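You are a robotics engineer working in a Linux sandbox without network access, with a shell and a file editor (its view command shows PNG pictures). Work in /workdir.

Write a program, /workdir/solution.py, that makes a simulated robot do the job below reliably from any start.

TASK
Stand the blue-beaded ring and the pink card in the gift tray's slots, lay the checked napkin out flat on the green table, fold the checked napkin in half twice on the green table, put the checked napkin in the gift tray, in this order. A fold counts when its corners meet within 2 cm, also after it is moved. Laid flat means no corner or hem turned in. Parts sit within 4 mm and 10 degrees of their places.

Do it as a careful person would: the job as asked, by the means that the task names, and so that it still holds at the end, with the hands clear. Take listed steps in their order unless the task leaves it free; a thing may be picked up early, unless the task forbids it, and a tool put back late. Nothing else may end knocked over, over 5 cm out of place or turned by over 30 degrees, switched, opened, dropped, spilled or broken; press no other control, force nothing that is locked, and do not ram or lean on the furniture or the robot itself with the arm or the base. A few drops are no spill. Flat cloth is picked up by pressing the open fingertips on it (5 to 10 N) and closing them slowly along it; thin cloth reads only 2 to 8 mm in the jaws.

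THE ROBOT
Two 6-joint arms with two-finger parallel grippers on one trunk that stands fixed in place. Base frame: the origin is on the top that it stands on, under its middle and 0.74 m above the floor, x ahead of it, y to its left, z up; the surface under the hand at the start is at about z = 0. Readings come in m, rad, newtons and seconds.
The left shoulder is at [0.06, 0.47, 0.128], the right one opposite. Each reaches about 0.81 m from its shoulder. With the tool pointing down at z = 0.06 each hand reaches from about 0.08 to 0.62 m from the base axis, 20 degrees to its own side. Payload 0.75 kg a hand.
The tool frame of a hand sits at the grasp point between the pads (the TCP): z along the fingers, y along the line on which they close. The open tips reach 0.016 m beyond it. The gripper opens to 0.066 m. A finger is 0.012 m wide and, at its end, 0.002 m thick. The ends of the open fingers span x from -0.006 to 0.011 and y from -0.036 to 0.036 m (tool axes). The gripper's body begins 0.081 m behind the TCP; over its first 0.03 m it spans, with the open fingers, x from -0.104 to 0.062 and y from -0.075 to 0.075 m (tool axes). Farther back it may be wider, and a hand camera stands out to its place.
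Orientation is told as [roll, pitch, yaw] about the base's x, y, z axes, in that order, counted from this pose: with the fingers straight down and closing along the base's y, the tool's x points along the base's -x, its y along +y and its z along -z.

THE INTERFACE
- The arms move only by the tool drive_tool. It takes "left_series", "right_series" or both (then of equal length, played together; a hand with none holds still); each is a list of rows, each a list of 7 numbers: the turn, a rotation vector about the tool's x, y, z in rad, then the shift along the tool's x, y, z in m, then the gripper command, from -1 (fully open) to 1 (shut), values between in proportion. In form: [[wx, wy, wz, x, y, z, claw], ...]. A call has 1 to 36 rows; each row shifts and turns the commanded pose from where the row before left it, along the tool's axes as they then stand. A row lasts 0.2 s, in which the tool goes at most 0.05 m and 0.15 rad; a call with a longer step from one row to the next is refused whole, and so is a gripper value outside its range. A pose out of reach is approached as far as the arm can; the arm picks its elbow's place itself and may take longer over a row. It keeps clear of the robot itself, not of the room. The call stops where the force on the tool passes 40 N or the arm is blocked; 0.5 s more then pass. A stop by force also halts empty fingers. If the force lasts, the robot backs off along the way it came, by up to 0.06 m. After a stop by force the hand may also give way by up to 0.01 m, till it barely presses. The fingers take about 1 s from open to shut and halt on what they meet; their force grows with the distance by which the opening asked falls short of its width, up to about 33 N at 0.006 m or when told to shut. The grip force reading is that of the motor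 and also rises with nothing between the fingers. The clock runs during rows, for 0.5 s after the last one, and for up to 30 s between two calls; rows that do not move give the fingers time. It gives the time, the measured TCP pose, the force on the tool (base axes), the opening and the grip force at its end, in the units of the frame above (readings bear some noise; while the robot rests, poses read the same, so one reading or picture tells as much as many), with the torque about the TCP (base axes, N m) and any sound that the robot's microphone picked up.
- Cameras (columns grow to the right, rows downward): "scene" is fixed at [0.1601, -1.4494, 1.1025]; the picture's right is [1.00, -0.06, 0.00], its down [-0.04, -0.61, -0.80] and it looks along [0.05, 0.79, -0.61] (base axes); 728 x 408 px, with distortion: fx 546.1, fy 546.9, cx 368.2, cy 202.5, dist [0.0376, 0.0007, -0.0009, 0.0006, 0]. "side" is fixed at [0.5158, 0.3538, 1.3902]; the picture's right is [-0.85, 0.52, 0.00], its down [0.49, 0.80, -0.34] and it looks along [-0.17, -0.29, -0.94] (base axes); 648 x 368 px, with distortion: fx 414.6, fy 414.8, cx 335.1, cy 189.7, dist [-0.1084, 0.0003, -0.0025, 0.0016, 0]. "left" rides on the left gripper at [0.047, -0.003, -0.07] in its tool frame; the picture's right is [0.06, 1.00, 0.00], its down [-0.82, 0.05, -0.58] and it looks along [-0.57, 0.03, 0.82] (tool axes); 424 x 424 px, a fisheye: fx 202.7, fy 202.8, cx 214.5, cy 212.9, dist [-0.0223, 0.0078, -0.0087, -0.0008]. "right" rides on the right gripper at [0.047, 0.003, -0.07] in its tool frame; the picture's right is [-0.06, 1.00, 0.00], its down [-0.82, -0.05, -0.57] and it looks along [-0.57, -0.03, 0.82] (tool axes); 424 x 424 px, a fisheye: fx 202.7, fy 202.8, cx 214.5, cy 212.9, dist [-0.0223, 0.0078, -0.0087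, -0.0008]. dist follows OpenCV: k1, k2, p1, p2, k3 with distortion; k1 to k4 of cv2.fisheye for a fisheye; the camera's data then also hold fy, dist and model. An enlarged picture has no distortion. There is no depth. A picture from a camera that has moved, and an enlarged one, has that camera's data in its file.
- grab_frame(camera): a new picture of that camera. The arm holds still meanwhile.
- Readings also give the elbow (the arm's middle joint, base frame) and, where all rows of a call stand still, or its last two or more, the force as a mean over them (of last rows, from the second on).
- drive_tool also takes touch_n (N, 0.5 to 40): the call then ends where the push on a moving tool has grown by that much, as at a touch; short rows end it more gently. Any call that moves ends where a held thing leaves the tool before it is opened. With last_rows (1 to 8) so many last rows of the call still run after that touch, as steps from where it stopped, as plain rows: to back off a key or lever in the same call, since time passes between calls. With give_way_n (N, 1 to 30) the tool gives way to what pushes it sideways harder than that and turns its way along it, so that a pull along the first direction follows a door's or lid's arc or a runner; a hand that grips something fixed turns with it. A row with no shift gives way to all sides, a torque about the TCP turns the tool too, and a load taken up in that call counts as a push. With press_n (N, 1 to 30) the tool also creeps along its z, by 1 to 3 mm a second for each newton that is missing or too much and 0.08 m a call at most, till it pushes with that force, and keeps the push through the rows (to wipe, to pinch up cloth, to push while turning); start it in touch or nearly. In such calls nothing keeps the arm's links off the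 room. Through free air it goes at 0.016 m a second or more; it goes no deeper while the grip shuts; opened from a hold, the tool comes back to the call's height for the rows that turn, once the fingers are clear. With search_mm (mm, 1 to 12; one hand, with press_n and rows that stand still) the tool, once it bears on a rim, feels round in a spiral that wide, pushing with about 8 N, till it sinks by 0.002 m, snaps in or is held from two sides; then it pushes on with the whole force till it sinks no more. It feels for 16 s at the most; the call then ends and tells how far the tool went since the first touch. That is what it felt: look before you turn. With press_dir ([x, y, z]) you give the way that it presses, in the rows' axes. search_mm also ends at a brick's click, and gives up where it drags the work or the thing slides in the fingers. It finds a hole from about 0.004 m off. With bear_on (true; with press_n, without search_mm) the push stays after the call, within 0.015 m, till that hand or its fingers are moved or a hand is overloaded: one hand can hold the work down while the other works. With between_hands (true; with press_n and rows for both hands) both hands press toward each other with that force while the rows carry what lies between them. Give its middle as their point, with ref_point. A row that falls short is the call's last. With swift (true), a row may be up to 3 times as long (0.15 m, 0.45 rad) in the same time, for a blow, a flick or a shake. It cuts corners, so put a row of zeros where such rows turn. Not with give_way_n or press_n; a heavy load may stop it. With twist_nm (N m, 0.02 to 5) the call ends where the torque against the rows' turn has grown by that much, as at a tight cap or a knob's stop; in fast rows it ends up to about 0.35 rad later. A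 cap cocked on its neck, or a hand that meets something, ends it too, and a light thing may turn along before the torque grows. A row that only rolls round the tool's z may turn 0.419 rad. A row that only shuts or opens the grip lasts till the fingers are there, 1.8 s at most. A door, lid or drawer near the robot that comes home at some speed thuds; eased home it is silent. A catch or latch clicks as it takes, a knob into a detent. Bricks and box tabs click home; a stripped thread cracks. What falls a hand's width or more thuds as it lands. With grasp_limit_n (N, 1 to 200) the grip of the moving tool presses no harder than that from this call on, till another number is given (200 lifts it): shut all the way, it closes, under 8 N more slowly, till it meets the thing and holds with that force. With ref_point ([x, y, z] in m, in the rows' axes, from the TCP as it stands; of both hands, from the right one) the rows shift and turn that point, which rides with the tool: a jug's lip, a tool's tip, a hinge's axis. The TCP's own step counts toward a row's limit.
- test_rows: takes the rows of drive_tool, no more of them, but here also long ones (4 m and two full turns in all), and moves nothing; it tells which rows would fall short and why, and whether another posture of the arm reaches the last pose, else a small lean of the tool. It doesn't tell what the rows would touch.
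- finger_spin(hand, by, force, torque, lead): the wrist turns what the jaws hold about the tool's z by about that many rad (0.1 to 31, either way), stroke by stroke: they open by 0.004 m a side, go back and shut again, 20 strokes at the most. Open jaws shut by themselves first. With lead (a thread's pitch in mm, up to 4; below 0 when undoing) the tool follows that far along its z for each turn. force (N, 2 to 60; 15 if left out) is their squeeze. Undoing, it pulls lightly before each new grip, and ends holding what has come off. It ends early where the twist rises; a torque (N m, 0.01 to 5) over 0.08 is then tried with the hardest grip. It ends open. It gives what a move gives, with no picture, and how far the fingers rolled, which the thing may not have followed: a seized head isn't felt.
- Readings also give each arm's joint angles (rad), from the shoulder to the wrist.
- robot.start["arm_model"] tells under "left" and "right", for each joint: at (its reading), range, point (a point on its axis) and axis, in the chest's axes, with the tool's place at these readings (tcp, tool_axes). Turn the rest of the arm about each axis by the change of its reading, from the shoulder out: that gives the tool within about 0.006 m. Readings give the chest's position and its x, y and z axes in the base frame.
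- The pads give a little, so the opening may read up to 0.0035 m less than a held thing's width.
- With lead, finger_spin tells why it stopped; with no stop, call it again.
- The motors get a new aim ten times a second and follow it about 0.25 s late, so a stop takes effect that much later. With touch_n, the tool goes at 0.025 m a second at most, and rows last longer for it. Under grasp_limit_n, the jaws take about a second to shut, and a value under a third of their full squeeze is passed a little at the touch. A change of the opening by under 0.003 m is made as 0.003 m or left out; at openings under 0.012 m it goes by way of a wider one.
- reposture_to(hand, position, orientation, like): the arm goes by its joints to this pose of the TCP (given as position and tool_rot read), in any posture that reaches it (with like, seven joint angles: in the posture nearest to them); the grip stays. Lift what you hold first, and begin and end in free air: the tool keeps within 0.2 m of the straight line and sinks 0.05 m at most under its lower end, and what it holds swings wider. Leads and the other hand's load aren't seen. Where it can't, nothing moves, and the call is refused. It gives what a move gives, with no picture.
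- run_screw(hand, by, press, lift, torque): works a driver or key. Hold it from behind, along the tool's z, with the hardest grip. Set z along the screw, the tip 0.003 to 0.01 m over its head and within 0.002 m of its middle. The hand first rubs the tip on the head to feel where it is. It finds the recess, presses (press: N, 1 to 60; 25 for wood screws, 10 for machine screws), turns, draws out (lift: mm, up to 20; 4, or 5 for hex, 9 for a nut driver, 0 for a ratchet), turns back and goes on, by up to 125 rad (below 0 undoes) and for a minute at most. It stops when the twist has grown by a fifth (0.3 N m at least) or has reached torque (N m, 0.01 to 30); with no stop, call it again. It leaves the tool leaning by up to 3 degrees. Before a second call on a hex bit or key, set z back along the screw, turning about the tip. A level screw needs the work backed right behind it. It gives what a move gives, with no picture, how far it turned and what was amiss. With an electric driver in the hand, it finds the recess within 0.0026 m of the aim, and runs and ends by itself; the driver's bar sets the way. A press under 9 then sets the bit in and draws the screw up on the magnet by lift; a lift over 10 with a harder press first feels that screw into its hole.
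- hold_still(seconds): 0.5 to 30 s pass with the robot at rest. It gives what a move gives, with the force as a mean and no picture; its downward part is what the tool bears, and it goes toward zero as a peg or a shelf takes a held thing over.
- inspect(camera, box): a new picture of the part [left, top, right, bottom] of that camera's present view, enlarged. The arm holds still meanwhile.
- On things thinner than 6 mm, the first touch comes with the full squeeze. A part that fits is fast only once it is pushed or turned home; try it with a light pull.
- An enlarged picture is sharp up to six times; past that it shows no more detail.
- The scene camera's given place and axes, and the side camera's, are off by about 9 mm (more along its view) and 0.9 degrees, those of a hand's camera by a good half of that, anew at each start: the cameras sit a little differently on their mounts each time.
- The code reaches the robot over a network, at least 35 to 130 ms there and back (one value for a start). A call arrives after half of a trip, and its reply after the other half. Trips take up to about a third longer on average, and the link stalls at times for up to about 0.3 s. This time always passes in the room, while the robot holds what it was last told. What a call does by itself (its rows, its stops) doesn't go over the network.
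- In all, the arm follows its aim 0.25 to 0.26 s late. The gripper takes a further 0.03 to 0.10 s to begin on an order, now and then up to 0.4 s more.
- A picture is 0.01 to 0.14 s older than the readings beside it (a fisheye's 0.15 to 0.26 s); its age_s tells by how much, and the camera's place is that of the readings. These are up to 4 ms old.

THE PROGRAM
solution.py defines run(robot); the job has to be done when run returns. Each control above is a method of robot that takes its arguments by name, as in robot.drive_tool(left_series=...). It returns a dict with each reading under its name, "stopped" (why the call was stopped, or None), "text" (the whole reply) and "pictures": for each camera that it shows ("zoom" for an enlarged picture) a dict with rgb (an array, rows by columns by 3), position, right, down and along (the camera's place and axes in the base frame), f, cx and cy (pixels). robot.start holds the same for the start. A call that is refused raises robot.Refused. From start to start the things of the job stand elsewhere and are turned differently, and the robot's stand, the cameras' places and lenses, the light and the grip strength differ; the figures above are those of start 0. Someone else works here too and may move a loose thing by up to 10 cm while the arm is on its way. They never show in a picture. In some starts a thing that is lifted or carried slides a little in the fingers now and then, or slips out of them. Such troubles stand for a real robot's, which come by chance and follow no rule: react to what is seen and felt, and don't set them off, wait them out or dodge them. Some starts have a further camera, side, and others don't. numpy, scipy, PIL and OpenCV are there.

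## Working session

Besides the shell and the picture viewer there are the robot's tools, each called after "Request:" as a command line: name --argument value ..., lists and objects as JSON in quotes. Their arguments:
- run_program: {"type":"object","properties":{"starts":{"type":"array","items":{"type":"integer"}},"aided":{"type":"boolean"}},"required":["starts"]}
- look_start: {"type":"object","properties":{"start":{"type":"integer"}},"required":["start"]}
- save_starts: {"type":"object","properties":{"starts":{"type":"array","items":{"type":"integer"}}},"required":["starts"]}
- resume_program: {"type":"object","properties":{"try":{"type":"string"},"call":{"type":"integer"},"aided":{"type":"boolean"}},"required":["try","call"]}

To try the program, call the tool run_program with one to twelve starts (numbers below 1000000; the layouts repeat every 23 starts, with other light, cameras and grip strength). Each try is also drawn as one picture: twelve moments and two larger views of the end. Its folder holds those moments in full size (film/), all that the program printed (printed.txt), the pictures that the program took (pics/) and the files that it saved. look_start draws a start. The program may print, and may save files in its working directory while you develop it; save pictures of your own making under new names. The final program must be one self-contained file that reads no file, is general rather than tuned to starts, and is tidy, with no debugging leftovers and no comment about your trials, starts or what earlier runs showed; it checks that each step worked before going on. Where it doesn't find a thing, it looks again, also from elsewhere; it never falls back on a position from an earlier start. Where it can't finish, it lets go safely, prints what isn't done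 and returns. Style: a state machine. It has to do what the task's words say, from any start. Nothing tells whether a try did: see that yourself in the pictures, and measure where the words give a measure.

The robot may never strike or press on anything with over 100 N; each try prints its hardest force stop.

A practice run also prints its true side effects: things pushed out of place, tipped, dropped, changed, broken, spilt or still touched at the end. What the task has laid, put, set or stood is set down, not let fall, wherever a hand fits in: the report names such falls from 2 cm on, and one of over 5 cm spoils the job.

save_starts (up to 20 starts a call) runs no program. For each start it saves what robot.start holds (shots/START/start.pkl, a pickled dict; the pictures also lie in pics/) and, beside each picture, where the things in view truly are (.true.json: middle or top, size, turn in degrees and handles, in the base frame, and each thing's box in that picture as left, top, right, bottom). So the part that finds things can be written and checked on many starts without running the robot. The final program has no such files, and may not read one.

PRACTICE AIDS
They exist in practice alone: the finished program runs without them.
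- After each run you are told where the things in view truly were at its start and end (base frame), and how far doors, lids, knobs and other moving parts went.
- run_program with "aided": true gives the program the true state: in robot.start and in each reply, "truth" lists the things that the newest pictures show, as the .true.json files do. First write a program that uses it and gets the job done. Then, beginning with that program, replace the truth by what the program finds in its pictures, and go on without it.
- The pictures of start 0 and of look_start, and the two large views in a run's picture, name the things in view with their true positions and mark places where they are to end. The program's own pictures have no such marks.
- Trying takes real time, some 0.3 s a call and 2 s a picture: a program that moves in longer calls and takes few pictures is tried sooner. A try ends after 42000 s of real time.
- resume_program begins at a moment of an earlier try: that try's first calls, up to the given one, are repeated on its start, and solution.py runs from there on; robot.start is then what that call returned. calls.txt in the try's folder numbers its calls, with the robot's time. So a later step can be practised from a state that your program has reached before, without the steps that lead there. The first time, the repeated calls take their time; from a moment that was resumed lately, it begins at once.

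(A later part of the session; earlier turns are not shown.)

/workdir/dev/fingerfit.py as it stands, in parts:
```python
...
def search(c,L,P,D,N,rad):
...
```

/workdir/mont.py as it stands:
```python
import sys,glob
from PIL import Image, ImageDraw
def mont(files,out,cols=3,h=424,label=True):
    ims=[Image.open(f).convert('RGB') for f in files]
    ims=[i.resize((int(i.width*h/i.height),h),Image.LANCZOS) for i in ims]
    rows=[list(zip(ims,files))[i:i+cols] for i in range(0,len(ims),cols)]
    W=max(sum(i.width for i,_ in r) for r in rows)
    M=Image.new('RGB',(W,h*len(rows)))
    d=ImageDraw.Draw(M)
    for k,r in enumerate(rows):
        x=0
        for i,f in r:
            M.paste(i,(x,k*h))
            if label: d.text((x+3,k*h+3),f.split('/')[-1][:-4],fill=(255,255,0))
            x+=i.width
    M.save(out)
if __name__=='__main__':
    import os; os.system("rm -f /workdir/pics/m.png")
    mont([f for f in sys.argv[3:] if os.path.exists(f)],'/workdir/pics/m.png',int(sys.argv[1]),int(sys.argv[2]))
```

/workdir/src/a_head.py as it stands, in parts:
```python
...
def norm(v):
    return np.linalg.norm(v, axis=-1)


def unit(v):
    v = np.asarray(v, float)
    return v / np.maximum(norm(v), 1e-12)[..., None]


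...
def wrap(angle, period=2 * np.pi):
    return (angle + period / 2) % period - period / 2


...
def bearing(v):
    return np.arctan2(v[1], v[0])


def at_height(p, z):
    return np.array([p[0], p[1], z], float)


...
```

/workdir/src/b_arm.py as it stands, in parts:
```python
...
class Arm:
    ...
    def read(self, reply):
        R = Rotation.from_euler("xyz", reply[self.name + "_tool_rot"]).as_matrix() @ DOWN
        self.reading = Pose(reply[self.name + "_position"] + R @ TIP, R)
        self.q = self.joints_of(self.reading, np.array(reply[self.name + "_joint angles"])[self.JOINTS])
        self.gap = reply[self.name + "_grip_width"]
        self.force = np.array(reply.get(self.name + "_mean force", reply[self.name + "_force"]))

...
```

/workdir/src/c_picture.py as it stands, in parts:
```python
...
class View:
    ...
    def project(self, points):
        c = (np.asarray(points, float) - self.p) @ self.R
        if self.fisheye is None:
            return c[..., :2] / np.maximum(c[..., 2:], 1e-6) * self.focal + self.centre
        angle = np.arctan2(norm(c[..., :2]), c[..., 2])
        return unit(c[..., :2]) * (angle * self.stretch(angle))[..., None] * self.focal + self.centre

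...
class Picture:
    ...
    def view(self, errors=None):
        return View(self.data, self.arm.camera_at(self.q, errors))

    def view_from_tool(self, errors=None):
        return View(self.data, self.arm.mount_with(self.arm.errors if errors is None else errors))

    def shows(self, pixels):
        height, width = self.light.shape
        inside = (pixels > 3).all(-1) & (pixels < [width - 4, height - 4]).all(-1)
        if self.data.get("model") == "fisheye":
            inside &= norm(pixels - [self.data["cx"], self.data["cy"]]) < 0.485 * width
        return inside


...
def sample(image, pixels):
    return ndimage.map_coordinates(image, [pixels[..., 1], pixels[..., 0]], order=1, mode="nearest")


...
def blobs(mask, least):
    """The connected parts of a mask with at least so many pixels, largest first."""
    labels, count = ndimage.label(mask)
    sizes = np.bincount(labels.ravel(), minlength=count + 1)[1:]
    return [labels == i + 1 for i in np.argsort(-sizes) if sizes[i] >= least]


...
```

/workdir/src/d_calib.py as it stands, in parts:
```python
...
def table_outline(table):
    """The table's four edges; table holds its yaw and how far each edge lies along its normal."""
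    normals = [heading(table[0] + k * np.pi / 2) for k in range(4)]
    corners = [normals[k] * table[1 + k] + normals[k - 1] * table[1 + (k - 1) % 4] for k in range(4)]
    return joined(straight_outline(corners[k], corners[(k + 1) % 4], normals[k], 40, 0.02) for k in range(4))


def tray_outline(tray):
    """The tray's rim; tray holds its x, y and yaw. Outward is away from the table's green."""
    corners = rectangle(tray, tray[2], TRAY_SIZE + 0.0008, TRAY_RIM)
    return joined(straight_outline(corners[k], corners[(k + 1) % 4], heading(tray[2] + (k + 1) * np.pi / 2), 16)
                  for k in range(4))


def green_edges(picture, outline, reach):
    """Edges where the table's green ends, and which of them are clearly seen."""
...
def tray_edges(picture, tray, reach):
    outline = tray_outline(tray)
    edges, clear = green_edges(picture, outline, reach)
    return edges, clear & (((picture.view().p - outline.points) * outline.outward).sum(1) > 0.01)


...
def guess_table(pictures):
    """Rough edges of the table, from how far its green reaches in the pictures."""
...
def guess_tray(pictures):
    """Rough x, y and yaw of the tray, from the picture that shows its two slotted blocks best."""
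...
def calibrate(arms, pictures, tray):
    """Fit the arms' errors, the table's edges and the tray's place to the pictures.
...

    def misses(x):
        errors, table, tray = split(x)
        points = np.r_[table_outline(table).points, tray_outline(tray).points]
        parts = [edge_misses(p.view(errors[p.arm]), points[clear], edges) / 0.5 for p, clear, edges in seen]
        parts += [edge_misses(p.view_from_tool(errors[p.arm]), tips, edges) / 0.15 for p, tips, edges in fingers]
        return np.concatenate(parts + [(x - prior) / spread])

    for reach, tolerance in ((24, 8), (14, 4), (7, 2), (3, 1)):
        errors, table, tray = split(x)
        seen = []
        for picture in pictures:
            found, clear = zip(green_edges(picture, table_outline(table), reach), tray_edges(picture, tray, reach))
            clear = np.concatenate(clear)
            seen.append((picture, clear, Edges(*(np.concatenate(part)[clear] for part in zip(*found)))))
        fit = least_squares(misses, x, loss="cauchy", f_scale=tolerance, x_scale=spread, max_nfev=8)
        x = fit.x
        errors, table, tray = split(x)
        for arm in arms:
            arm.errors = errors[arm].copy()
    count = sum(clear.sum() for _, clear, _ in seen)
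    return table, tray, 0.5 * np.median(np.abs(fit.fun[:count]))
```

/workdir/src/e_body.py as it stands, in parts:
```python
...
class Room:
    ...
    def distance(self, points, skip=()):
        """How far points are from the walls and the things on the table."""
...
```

View /workdir/pics/m.png

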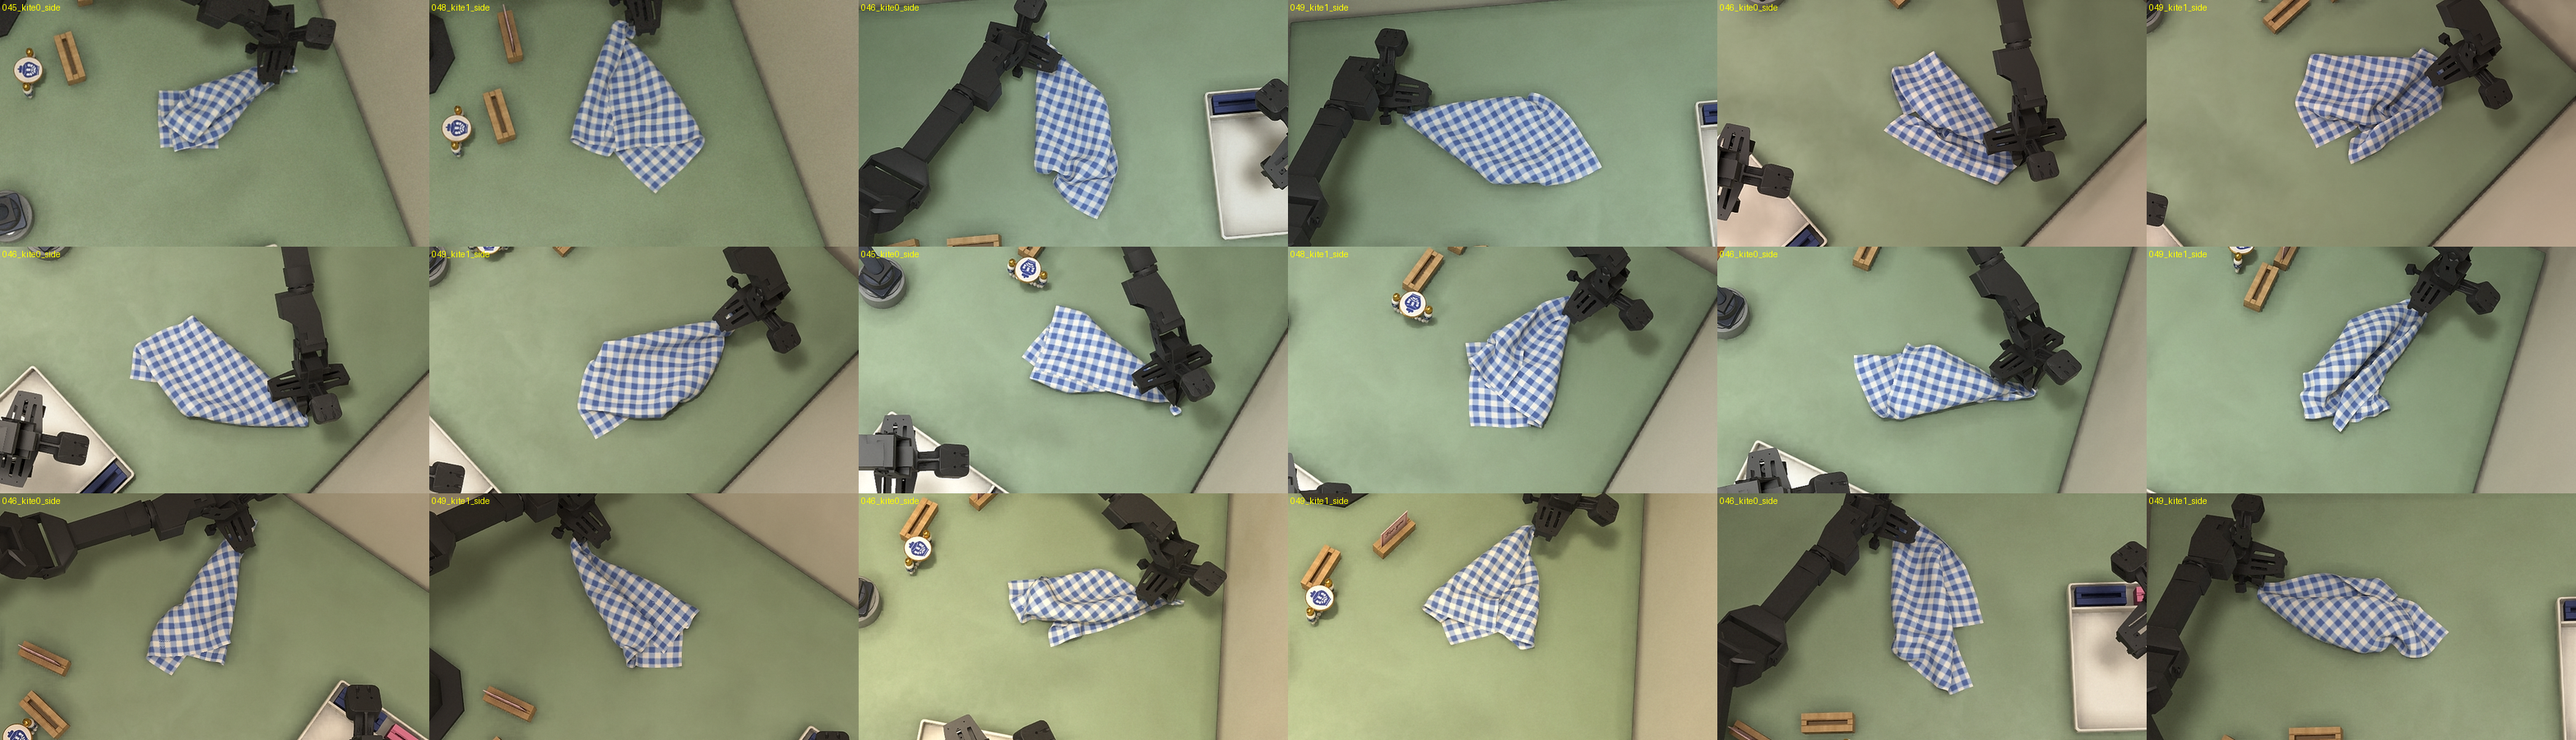

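```bash
cd /workdir; python3 mont.py 6 330 runs/007_start{8,9,18,4,13,11}/v/*A_*.png; cp pics/m.png pics/m1.png; python3 mont.py 6 330 runs/007_start{1,3,4,5,7,10,11,13,16}/v/*hang_right.png;  grep -h hover runs/007_start*/out.txt | sed 's/array//g; s/[][(),]//g; s/  */ /g' | tr '\n' '|'; head -qn1 runs/007_start*/out.txt
```

```text
 hover -0.0006 -0.0009 0.021 2. 0.5 2.7| hover 0.0001 0.0011 0.0191 1.6 -1.4 3.6| hover 0.0006 0.0006 0.0209 0.9 0.2 3.5| hover 0.0006 0.0009 0.0203 1.1 -0.8 3.6| hover -0.002 -0.0011 0.019 1.3 -0.2 1.7| hover 0.0003 -0.001 0.0196 1.1 0.3 3.6| hover -0.0001 -0.0003 0.0198 2.2 0.2 3.5| hover 0.0002 -0.0017 0.0202 1.7 -0.3 2.9| hover -0.0001 0.0017 0.0209 2.4 -0.2 3.8| hover -0.0003 0.0011 0.018 1.5 -0.5 3.3| hover 0.0003 0.0011 0.0227 1.8 -0.5 3.9| hover 0.0012 0. 0.0207 2.2 1.1 3.4|[-0.0038  0.7375  0.6286  0.0871  0.6184] [ 0.3267 -0.3303 -0.0035] 0.21072321075636835
[0.0049 0.7448 0.6306 0.0822 0.6207] [ 0.3363 -0.3282  0.0086] 0.18907695141690056
[-0.0065  0.7403  0.6253  0.0853  0.6246] [ 0.3278 -0.3387 -0.0036] 0.2504171121231324
[-0.0016  0.7483  0.6319  0.085   0.6262] [ 0.3339 -0.3348  0.0037] 0.21830617375985303
[-0.0148  0.737   0.6325  0.0897  0.6191] [ 0.3215 -0.3342 -0.011 ] 0.19507021148679052
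[-0.0116  0.7472  0.5563  0.0806  0.7001] [ 0.3306 -0.4102 -0.0088] 0.21080047795633167
[0.002  0.7489 0.6325 0.0775 0.6224] [ 0.3384 -0.3318  0.0051] 0.1843667660818243
[-0.0017  0.749   0.5806  0.0815  0.6775] [ 0.3357 -0.3838 -0.0016] 0.19742860760195707
[-0.0112  0.7452  0.6346  0.0833  0.6207] [ 0.3299 -0.3342 -0.0098] 0.22600801155394534
[-0.0044  0.7418  0.6271  0.0849  0.6204] [ 0.3305 -0.3308 -0.0029] 0.2000833597953608
[-0.0005  0.7486  0.6323  0.081   0.6238] [ 0.3365 -0.3321  0.0012] 0.21362302877553097
[0.0016 0.7448 0.6307 0.0816 0.6205] [ 0.3344 -0.3297  0.0053] 0.1725841619587568
```

View /workdir/pics/m1.png

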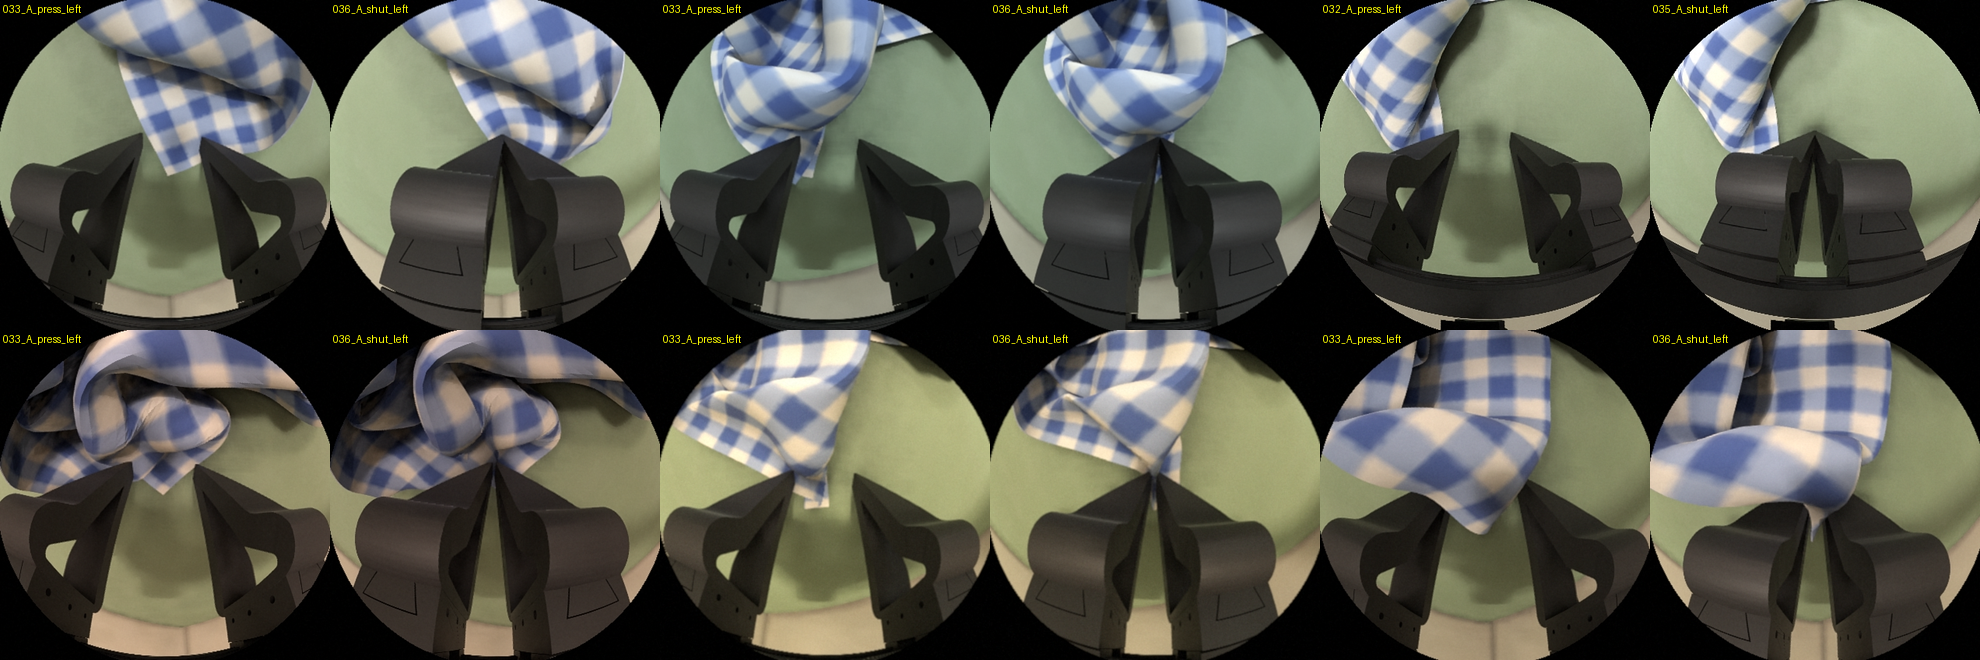

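View /workdir/pics/m.png

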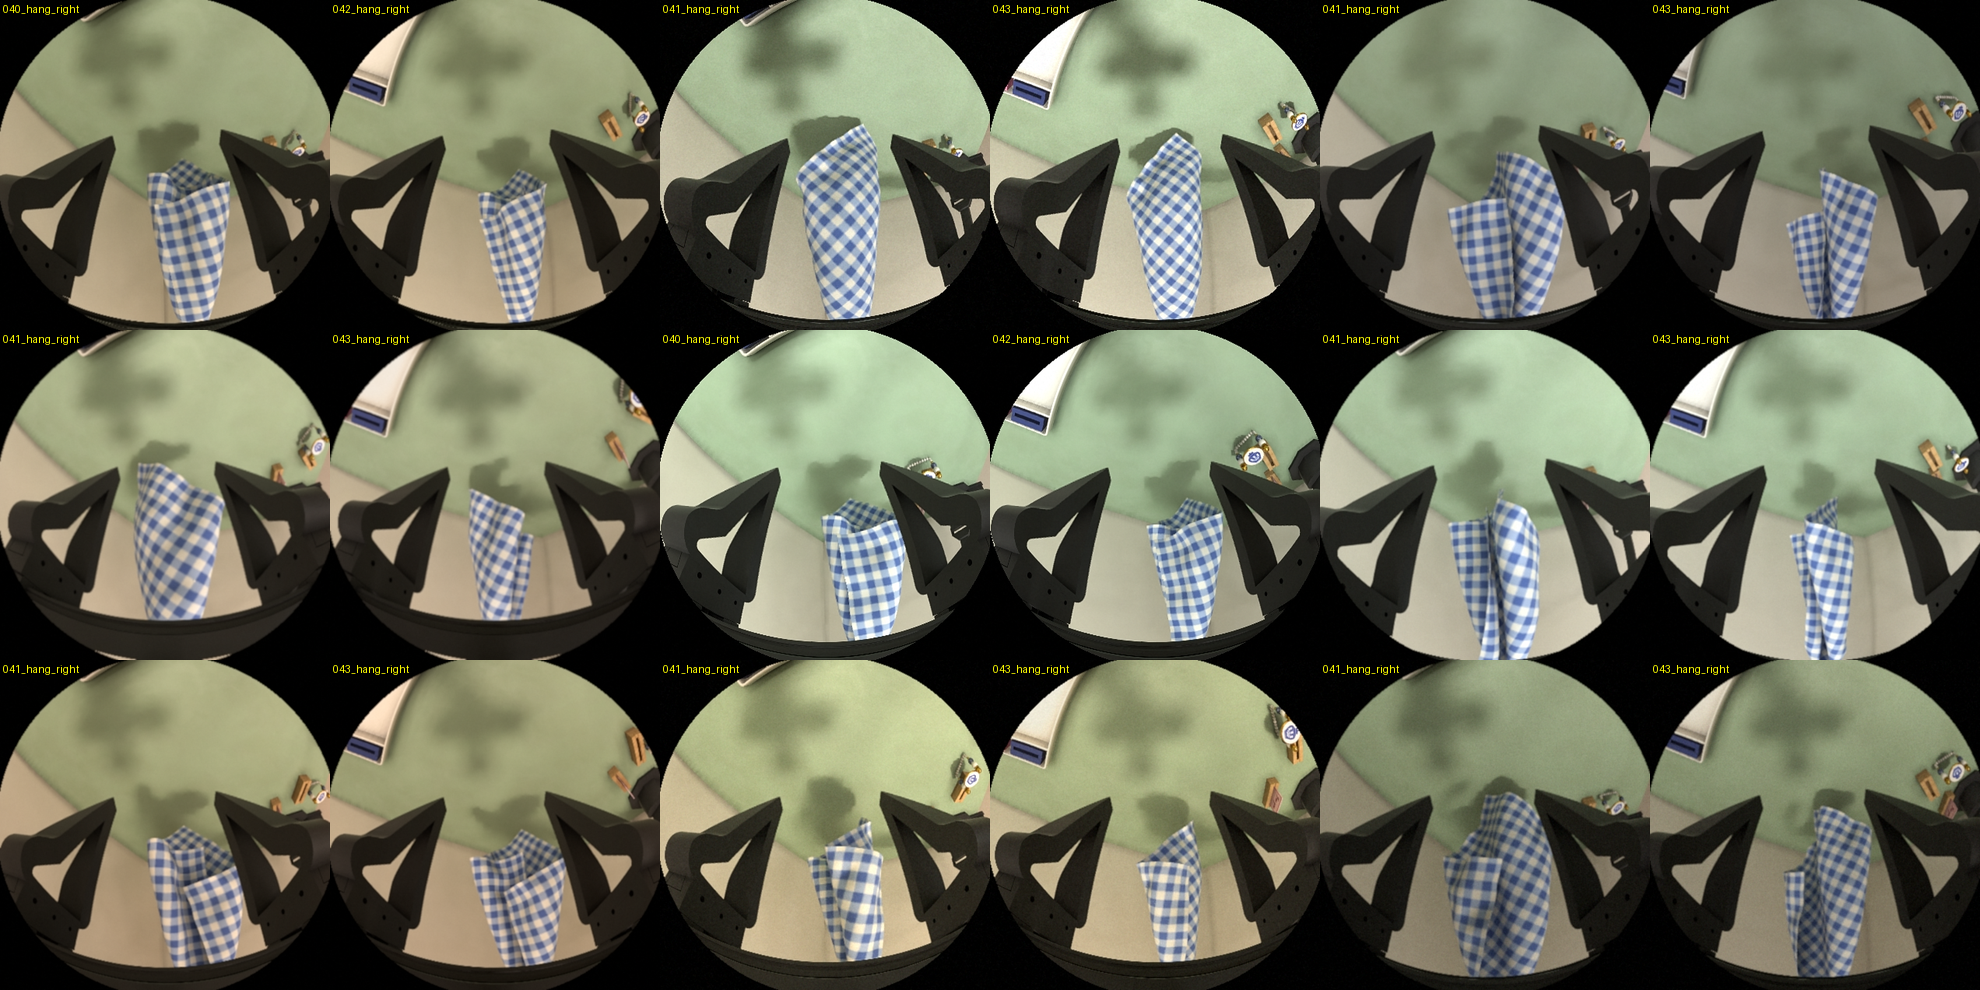

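```bash
cd /workdir; python3 - <<'EOF'
import re,glob,numpy as np,ast
for k in (1,3,4,5,7,10,11,13,16):
    for l in open(f'runs/007_start{k}/out.txt'):
        if l.startswith('hang'):
            C=np.array(ast.literal_eval(re.search(r'\[\[.*\]\]',l).group()))
    print(k,np.round([np.linalg.norm(C[3]-C[i]) for i in (0,2,1)],3),C[3],round(np.linalg.norm(C[0]-C[2]),3))
EOF
cat > dev/t_cal.py <<'EOF'
import sys,pickle,time
sys.path[:0]=['/workdir/src','/workdir/dev']
from e_body import *
np.set_printoptions(precision=4,suppress=True,linewidth=200)
for run in sys.argv[1:]:
    n,start,T,b,(pics,tray0)=pickle.load(open(run+'/calib.pkl','rb'))
    for a in b.arms: a.errors[:]=0
    t=time.time(); g=guess_tray(pics); table,tray,m=calibrate(b.arms,pics,g)
    print(run[-8:],g,table,tray,round(m,2),round(time.time()-t,1))
    if len(sys.argv)==2:
        print([a.errors for a in b.arms]); print(guess_table(pics))
        ims=[]
        for p in pics:
            im=p.data['rgb'][...,::-1].copy()
            for o,(e,c) in((table_outline(table),green_edges(p,table_outline(table),3)),(tray_outline(tray),tray_edges(p,tray,3))):
                for u,ok in zip(p.view().project(o.points),c):
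                    if np.abs(u).max()<1000: cv2.circle(im,tuple(int(v) for v in u),1,(0,0,255) if ok else (255,255,0),-1)
            ims.append(im)
        cv2.imwrite('/workdir/pics/m.png',np.vstack([np.hstack(ims[i:i+4]) for i in range(0,16,4)]))
EOF
python3 dev/t_cal.py runs/007_start18
```

```text
1 [0.315 0.261 0.424] [0.473 0.078 0.463] 0.104
3 [0.34  0.3   0.466] [0.456 0.085 0.489] 0.088
4 [0.214 0.208 0.322] [0.474 0.114 0.392] 0.06
5 [0.269 0.274 0.404] [0.451 0.093 0.444] 0.038
7 [0.305 0.278 0.426] [0.455 0.083 0.473] 0.088
10 [0.307 0.262 0.406] [0.466 0.11  0.457] 0.09
11 [0.316 0.236 0.416] [0.474 0.106 0.471] 0.086
13 [0.33  0.298 0.442] [0.472 0.099 0.484] 0.054
16 [0.336 0.274 0.442] [0.47  0.102 0.471] 0.134
_start18 [ 0.3362 -0.3879  0.0027] [-0.0116  0.7472  0.5563  0.0806  0.7001] [ 0.3306 -0.4102 -0.0088] 0.21 5.1
[array([ 0.0319,  0.0124, -0.0147, -0.0672, -0.0271,  0.0277, -0.0004, -0.0245,  0.0025, -0.0023,  0.0008,  0.0029,  0.0014, -0.0098, -0.0024,  0.0013,  0.005 ]), array([-0.0317,  0.0039, -0.0052,  0.0798,  0.0079, -0.0563,  0.0004, -0.0331,  0.0017,  0.0087, -0.0003, -0.0057,  0.0001,  0.0084, -0.0043,  0.0057,  0.0059])]
[0.     0.7353 0.5416 0.0613 0.6935]
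```

View /workdir/pics/m.png

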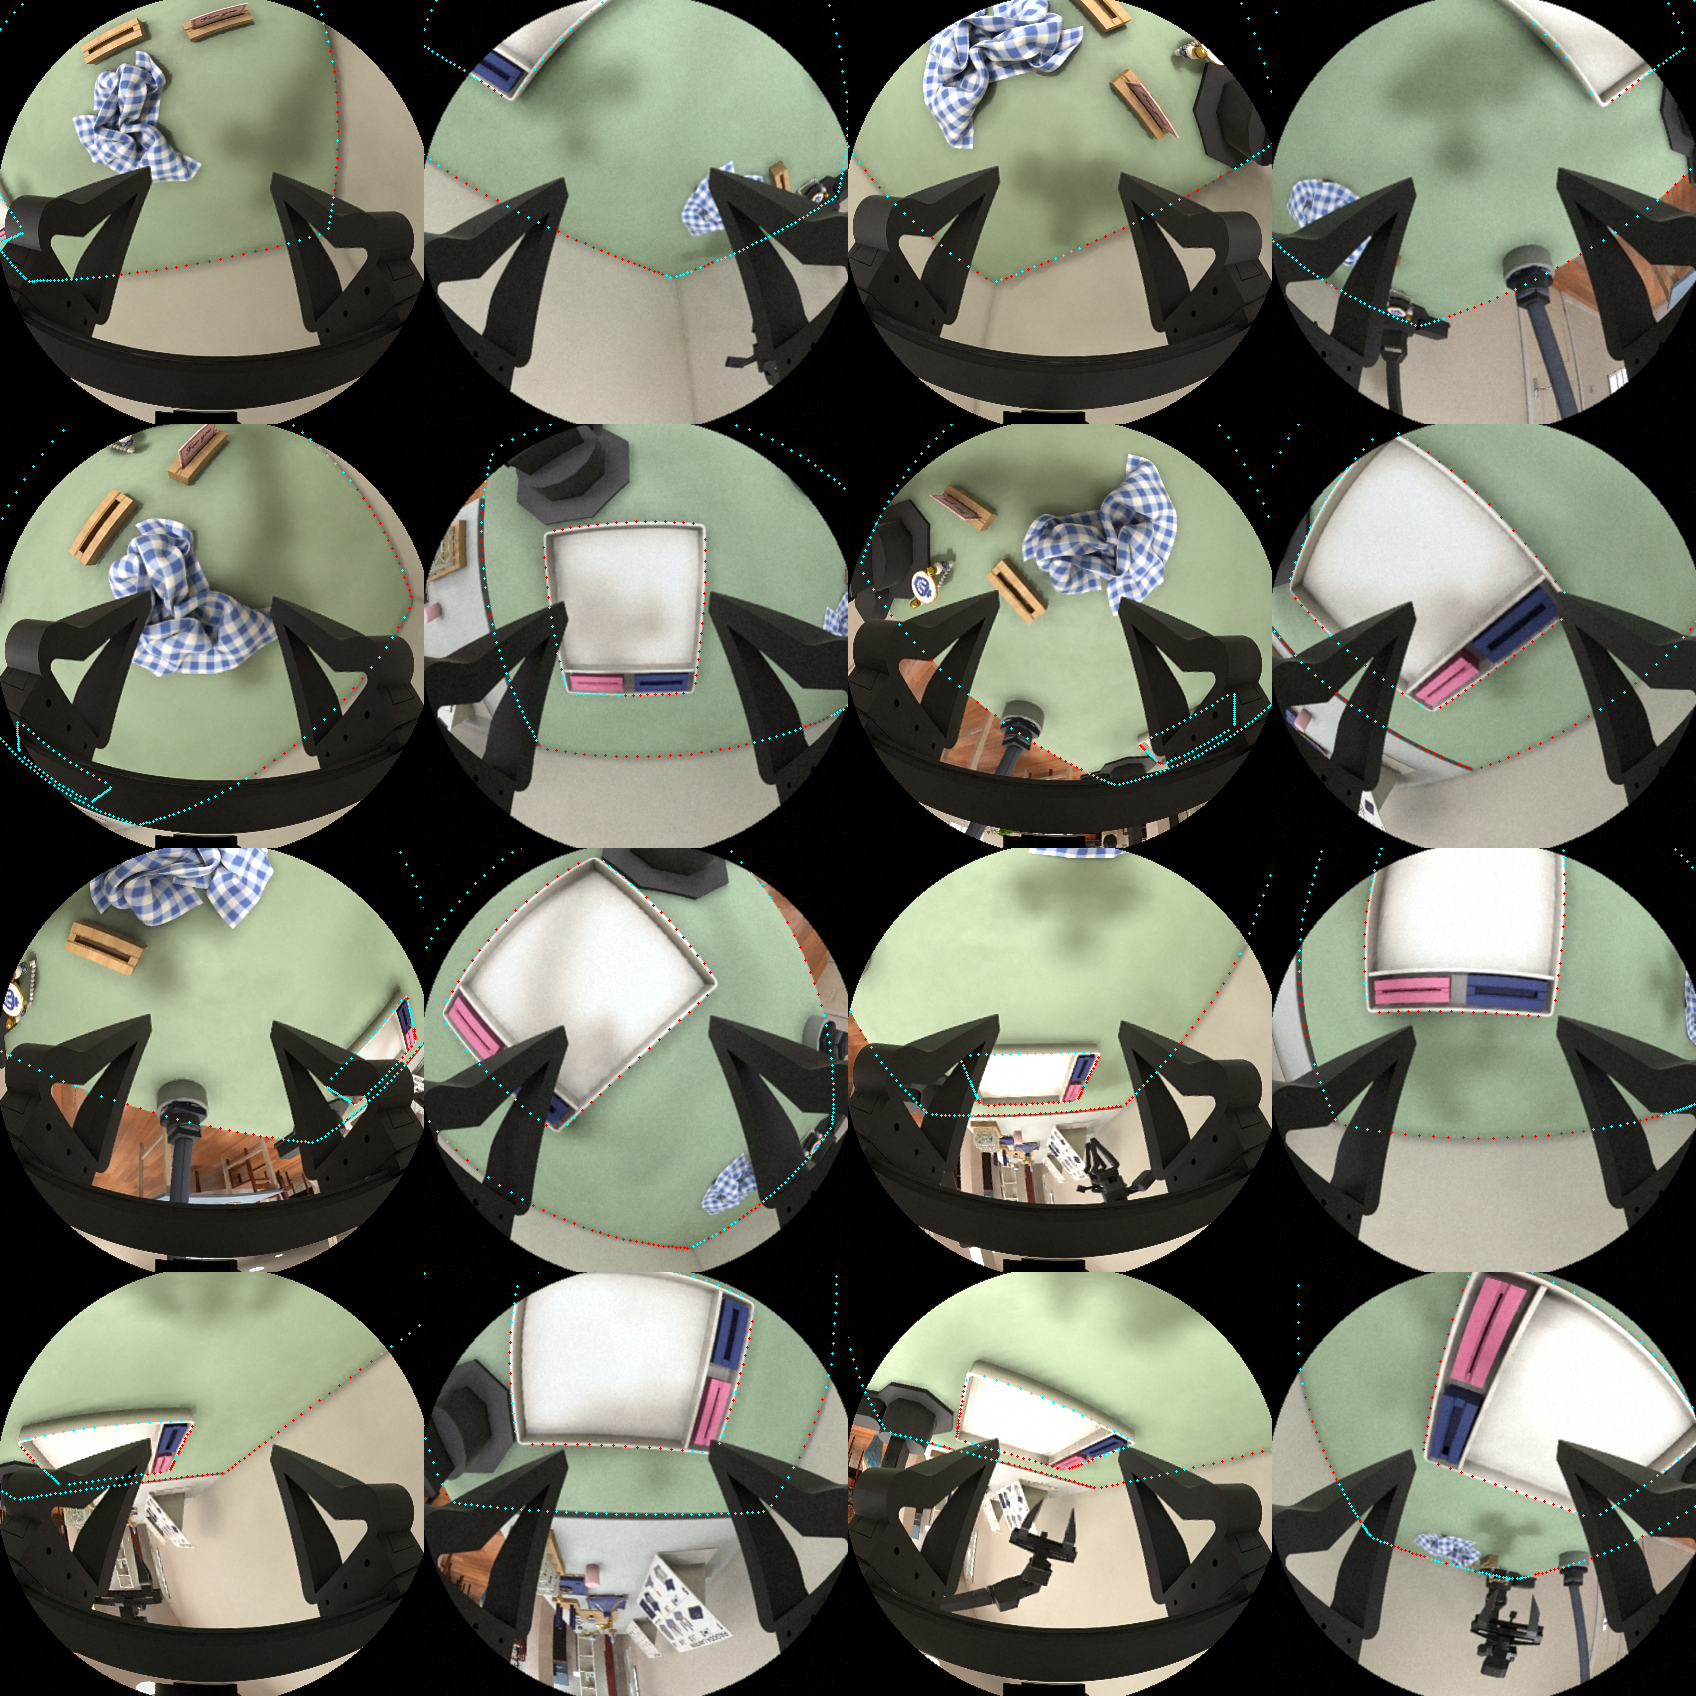

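```bash
cd /workdir; python3 - <<'EOF'
p='src/d_calib.py'; s=open(p).read()
s=s.replace('''        return np.concatenate(parts + [(x - prior) / spread])
''','''        return np.r_[tempered(np.concatenate(parts), tolerance), (x - prior) / spread]
''')
s=s.replace('''fit = least_squares(misses, x, loss="cauchy", f_scale=tolerance, x_scale=spread, max_nfev=8)''','''fit = least_squares(misses, x, x_scale=spread, max_nfev=6)''')
s=s.replace("for reach, tolerance in ((24, 8), (14, 4), (7, 2), (3, 1)):","for reach, tolerance in ((24, 8), (14, 4), (7, 2), (3, 1), (2, 1)):")
open(p,'w').write(s)
p='src/c_picture.py'; s=open(p).read()
s+='''

def tempered(misses, tolerance):
    """Misses scaled down where they are far beyond a tolerance, so that strays count little in a fit."""
    return np.sign(misses) * tolerance * np.sqrt(np.log1p((misses / tolerance) ** 2))
'''
open(p,'w').write(s)
EOF
cat >> dev/t_cal.py <<'EOF'
    print('   ',[(a.errors[:11]*1000).round().astype(int).tolist() for a in b.arms])
EOF
python3 dev/t_cal.py runs/007_start{1,3,4,5,7,8,9,10,11,13,16,18} | cut -c1-10,35-
```

```text
7_start1 [ [-0.004   0.738   0.6292  0.0867  0.6185] [ 0.3268 -0.3305 -0.0038] 0.2 5.0
    [[9, 1 -1, 1, 0, -1], [12, 2, -7, -38, 25, 42, 0, 1, 1, -2, 3]]
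7_start3 [ [0.002  0.7491 0.6332 0.0774 0.6226] [ 0.3385 -0.332   0.0048] 0.19 4.8
    [[-12, 2, 2, -1, -4], [5, 4, -6, -6, -38, -37, 0, -2, 2, -2, 2]]
7_start4 [ [-0.0015  0.7493  0.5793  0.0811  0.6784] [ 0.3358 -0.3843 -0.0028] 0.2 5.0
    [[3, 1, 0, 2], [10, 3, -7, -35, -17, -34, 0, -3, 2, -1, -3]]
7_start5 [ [-0.0112  0.7454  0.6343  0.0832  0.6206] [ 0.33   -0.3342 -0.0104] 0.23 6.8
    [[20, 1, -1, 1, -1], [0, 7, -6, -29, 21, 12, 0, -1, 4, -3, 0]]
7_start7 [ [-0.004   0.7423  0.6265  0.0843  0.6201] [ 0.3307 -0.3304 -0.0028] 0.2 5.5
    [[5, -, 0, -3, 9], [-5, 9, -6, 8, 7, -75, 0, 1, 3, -1, 1]]
7_start8 [ [0.0013 0.7493 0.6318 0.0787 0.6228] [ 0.3367 -0.3293  0.0008] 0.21 4.9
    [[-1, , 4, -2, 5], [-9, -3, 1, 40, -36, 23, 0, -3, 3, 5, 6]]
7_start9 [ [0.0014 0.7449 0.6312 0.0817 0.6207] [ 0.3344 -0.33    0.0051] 0.17 6.1
    [[2, 3 4, 1, -3], [2, 4, 6, 3, -30, -8, 0, -1, 5, -2, 0]]
_start10 [ [0.0055 0.7454 0.6301 0.0814 0.6208] [ 0.3364 -0.3281  0.009 ] 0.19 6.2
    [[-2, , 3, 2, 4], [11, 1, -5, -8, -31, -4, 0, 0, 3, -1, 5]]
_start11 [ [-0.0066  0.7394  0.6305  0.0863  0.6193] [ 0.3275 -0.3334 -0.0037] 0.23 6.8
    [[9, 2, 4, -8, -2], [-8, 6, 10, 15, 10, -20, 0, -4, 3, 3, -6]]
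_start13 [ [-0.0015  0.748   0.6341  0.0857  0.6238] [ 0.3343 -0.3321  0.0035] 0.22 5.0
    [[9, 4 7, -1, 2], [0, 13, -3, -6, -13, -27, 0, -3, 5, 0, -9]]
_start16 [ [-0.0144  0.7372  0.6322  0.0895  0.6191] [ 0.3218 -0.334  -0.011 ] 0.19 5.3
    [[2, -, 4, -1, 3], [-7, 6, -3, -4, 54, -30, 0, -2, 1, -4, -3]]
_start18 [ [-0.011   0.7468  0.585   0.0813  0.6703] [ 0.3309 -0.3806 -0.008 ] 0.22 6.2
    [[31, 1, 4, 3, -2, 1], [-31, 4, -5, 80, 8, -56, 1, -4, 2, 8, 0]]
```

```bash
cd /workdir; cat > src/f_map.py <<'EOF'
from e_body import *

# ---------------------------------------------------------------------------- the napkin, seen from above


def own_fingers(picture):
    """The pixels that the hand's own fingers hide."""
    dark = ndimage.binary_opening((picture.light < 0.5) & (picture.blue < 0.36) & (picture.blue > 0.06), iterations=2)
    inside = np.array([[0.0, side * (picture.width / 2 + 0.009), -0.036] for side in (1, -1)])
    labels = ndimage.label(dark)[0]
    own = np.isin(labels, [n for n in ndimage.map_coordinates(
        labels, picture.view_from_tool().project(inside).T[::-1], order=0) if n])
    return ndimage.binary_dilation(ndimage.binary_fill_holes(ndimage.binary_closing(own, iterations=4)), iterations=4)


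Corner = namedtuple("Corner", "p outward angle true")


class TopView:
    """The napkin as several pictures show it, laid onto a grid at the height of a level."""

    CELL = 0.002

    def __init__(self, pictures, room, level=0.002, centre=(0.37, 0.05), size=(0.8, 1.2), skip=()):
        self.origin = at_height(np.asarray(centre[:2]) - np.asarray(size) / 2, level)
        cells = np.moveaxis(np.indices((np.array(size) / self.CELL).astype(int))[::-1], 0, -1)
        points = self.points(cells)
        total, cloth, weave = np.zeros(cells.shape[:2]), np.zeros(cells.shape[:2]), np.zeros(cells.shape[:2], complex)
        self.rgb = np.zeros(cells.shape[:2] + (3,))
        for picture in pictures:
            view = picture.view()
            pixels = view.project(points)
            free = picture.shows(pixels) & (sample(own_fingers(picture).astype(np.float32), pixels) < 0.5)
            weight = np.minimum(ndimage.distance_transform_edt(free) / 10, 1) ** 2
            weight *= (view.p[2] / norm(points - view.p)) ** 4 / norm(points - view.p) ** 2
            blue, red = sample(picture.blue, pixels), sample(picture.red, pixels)
            slope = ndimage.sobel(blue - red, 1) + 1j * ndimage.sobel(blue - red, 0)
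            total += weight
            cloth += weight * np.clip(blue / 0.14, 0, 1) * (red < 0.3)
            weave += weight * slope ** 4 / np.maximum(np.abs(slope), 0.2) ** 4
            self.rgb += weight[..., None] * np.stack([sample(picture.rgb[..., k], pixels) for k in range(3)], -1)
        self.seen = total > 0.02
        total = np.maximum(total, 1e-9)
        self.rgb /= total[..., None]
        self.weave = weave / total
        self.open = room.distance(points, skip) > 0.002
        self.bare = self.seen & (cloth / total < 0.5)
        cloth = ndimage.binary_opening(self.seen & self.open & (cloth / total >= 0.5))
        found = blobs(ndimage.binary_fill_holes(cloth), 100)
        self.mask = max(found, key=lambda blob: np.abs(self.weave[blob]).sum()) if found else np.zeros_like(cloth)
        self.area = self.mask.sum() * self.CELL ** 2

    def points(self, cells):
        return self.origin + self.CELL * np.concatenate([cells[..., ::-1], 0 * cells[..., :1]], -1)

    def cells(self, points):
        return (np.asarray(points) - self.origin)[..., 1::-1] / self.CELL

    def outline(self, step=0.002):
        """Evenly spaced points round the napkin, counter-clockwise."""
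        fine = cv2.resize(ndimage.gaussian_filter(self.mask.astype(np.float32), 0.7), None, fx=3, fy=3) > 0.5
        contour = max(cv2.findContours(fine.astype(np.uint8), cv2.RETR_EXTERNAL, cv2.CHAIN_APPROX_NONE)[0], key=len)
        points = ndimage.gaussian_filter1d(self.points((contour[:, 0] - 1) / 3), 2, axis=0, mode="wrap")
        along = np.r_[0, np.cumsum(norm(np.diff(points, axis=0)))]
        return np.array([np.interp(np.arange(0, along[-1], step), along, c) for c in points.T]).T

    def grain(self, point, radius=0.018):
        """Bearing of the checks round a point, up to quarter turns, and how plain it is."""
        near = self.mask & (norm(self.points(np.moveaxis(np.indices(self.mask.shape)[::-1], 0, -1)) - point) < radius)
        weave = self.weave[near]
        return -np.angle(weave.sum()) / 4, abs(weave.sum()) / max(np.abs(weave).sum(), 1e-9)

    def corners(self, span=0.026):
        """The outline's convex corners; true ones are square, with both sides along the checks."""
        outline = self.outline()
        count = int(span / 0.002)
        back, on = (unit(np.roll(outline, k * count, 0) - np.roll(outline, k * 2, 0)) for k in (1, -1))
        turn = np.arctan2(np.cross(-back, on)[:, 2], (-back * on).sum(1))
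        corners = []
        for i in np.flatnonzero((turn > 0.5) & (turn == ndimage.maximum_filter1d(turn, count, mode="wrap"))):
            sides = [fit_line(outline[(i + k * np.arange(3, count + 1)) % len(outline)]) for k in (-1, 1)]
            (a, u), (b, v) = sides
            p = a + u * np.cross(b - a, v)[2] / np.cross(u, v)[2]
            p = p if norm(p - outline[i]) < 0.008 else outline[i]
            angle = np.arccos(np.clip(u @ v, -1, 1))
            grain, plain = self.grain(p + 0.022 * unit(u + v))
            askew = max(abs(wrap(bearing(side) - grain, np.pi / 2)) for side in (u, v))
            around = outline[(i + np.arange(-count, count + 1)) % len(outline)]
            if sample(ndimage.binary_dilation(self.bare, iterations=2), self.cells(around)).all():
                corners.append(Corner(p, -unit(u + v), angle, abs(angle - np.pi / 2) < 0.35 and askew < 0.25 and plain > 0.5))
        return corners


def fit_line(points):
    """A point on the line through these points, and its direction from the first toward the last."""
    direction = np.linalg.svd(points - points.mean(0))[2][0]
    return points.mean(0), direction * np.sign(direction @ (points[-1] - points[0]))
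EOF
cat >> dev/aided.py <<'EOF'
from f_map import *
def draw(tv,truth=None,marks=(),crop=0.27):
    im=np.clip(tv.rgb*[140,160,125],0,255).astype(np.uint8)[...,::-1]; im=cv2.resize(im,None,fx=2,fy=2)
    u=lambda p: tuple(int(round(v)) for v in tv.cells(p)*2+0.5)
    if tv.area:
        o=tv.outline()
        for p in o[::2]: cv2.circle(im,u(p),0,(0,255,255),-1)
        for c in tv.corners():
            col=(0,0,255) if c.true else (0,0,0); cv2.line(im,u(c.p),u(c.p+0.02*c.outward),col,2)
            cv2.putText(im,str(int(np.degrees(c.angle))),u(c.p+0.025*c.outward),0,0.4,col,1)
        mid=u((o.min(0)+o.max(0))/2)
    else: mid=(im.shape[1]//2,im.shape[0]//2)
    for i,p in enumerate([] if truth is None else truth): cv2.circle(im,u(p),5,(255,0,255),1); cv2.putText(im,str(i),u(p),0,0.45,(255,0,255),1)
    for p in marks: cv2.drawMarker(im,u(p),(0,140,255),0,12,2)
    h=int(crop*1000); return cv2.getRectSubPix(im,(2*h,2*h),mid)[::-1,::-1].copy() if 0 else cv2.getRectSubPix(im,(2*h,2*h),mid)
EOF
cat > dev/t_map.py <<'EOF'
import sys; sys.path[:0]=['/workdir/dev']
from aided import *
ims=[]
for run in sys.argv[1:]:
    n,start,T,b,(pics,tray0)=pickle.load(open(run+'/calib.pkl','rb'))
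    t=time.time(); tv=TopView([p for p in pics if p.arm.name=='left'][:4],b.room); ims.append(draw(tv,T['checked napkin']['own_corners'],crop=0.2)); print(round(time.time()-t,1),end=' ')
cv2.imwrite('/workdir/pics/m.png',np.vstack([np.hstack(ims[i:i+4]) for i in range(0,len(ims),4)]))
EOF
python3 dev/t_map.py runs/007_start{1,3,4,5,7,8,9,10,11,13,16,18}
```

```text
0.8 1.2 1.2 1.1 1.1 1.0 0.7 0.7 0.7 0.7 1.0 1.0 
```

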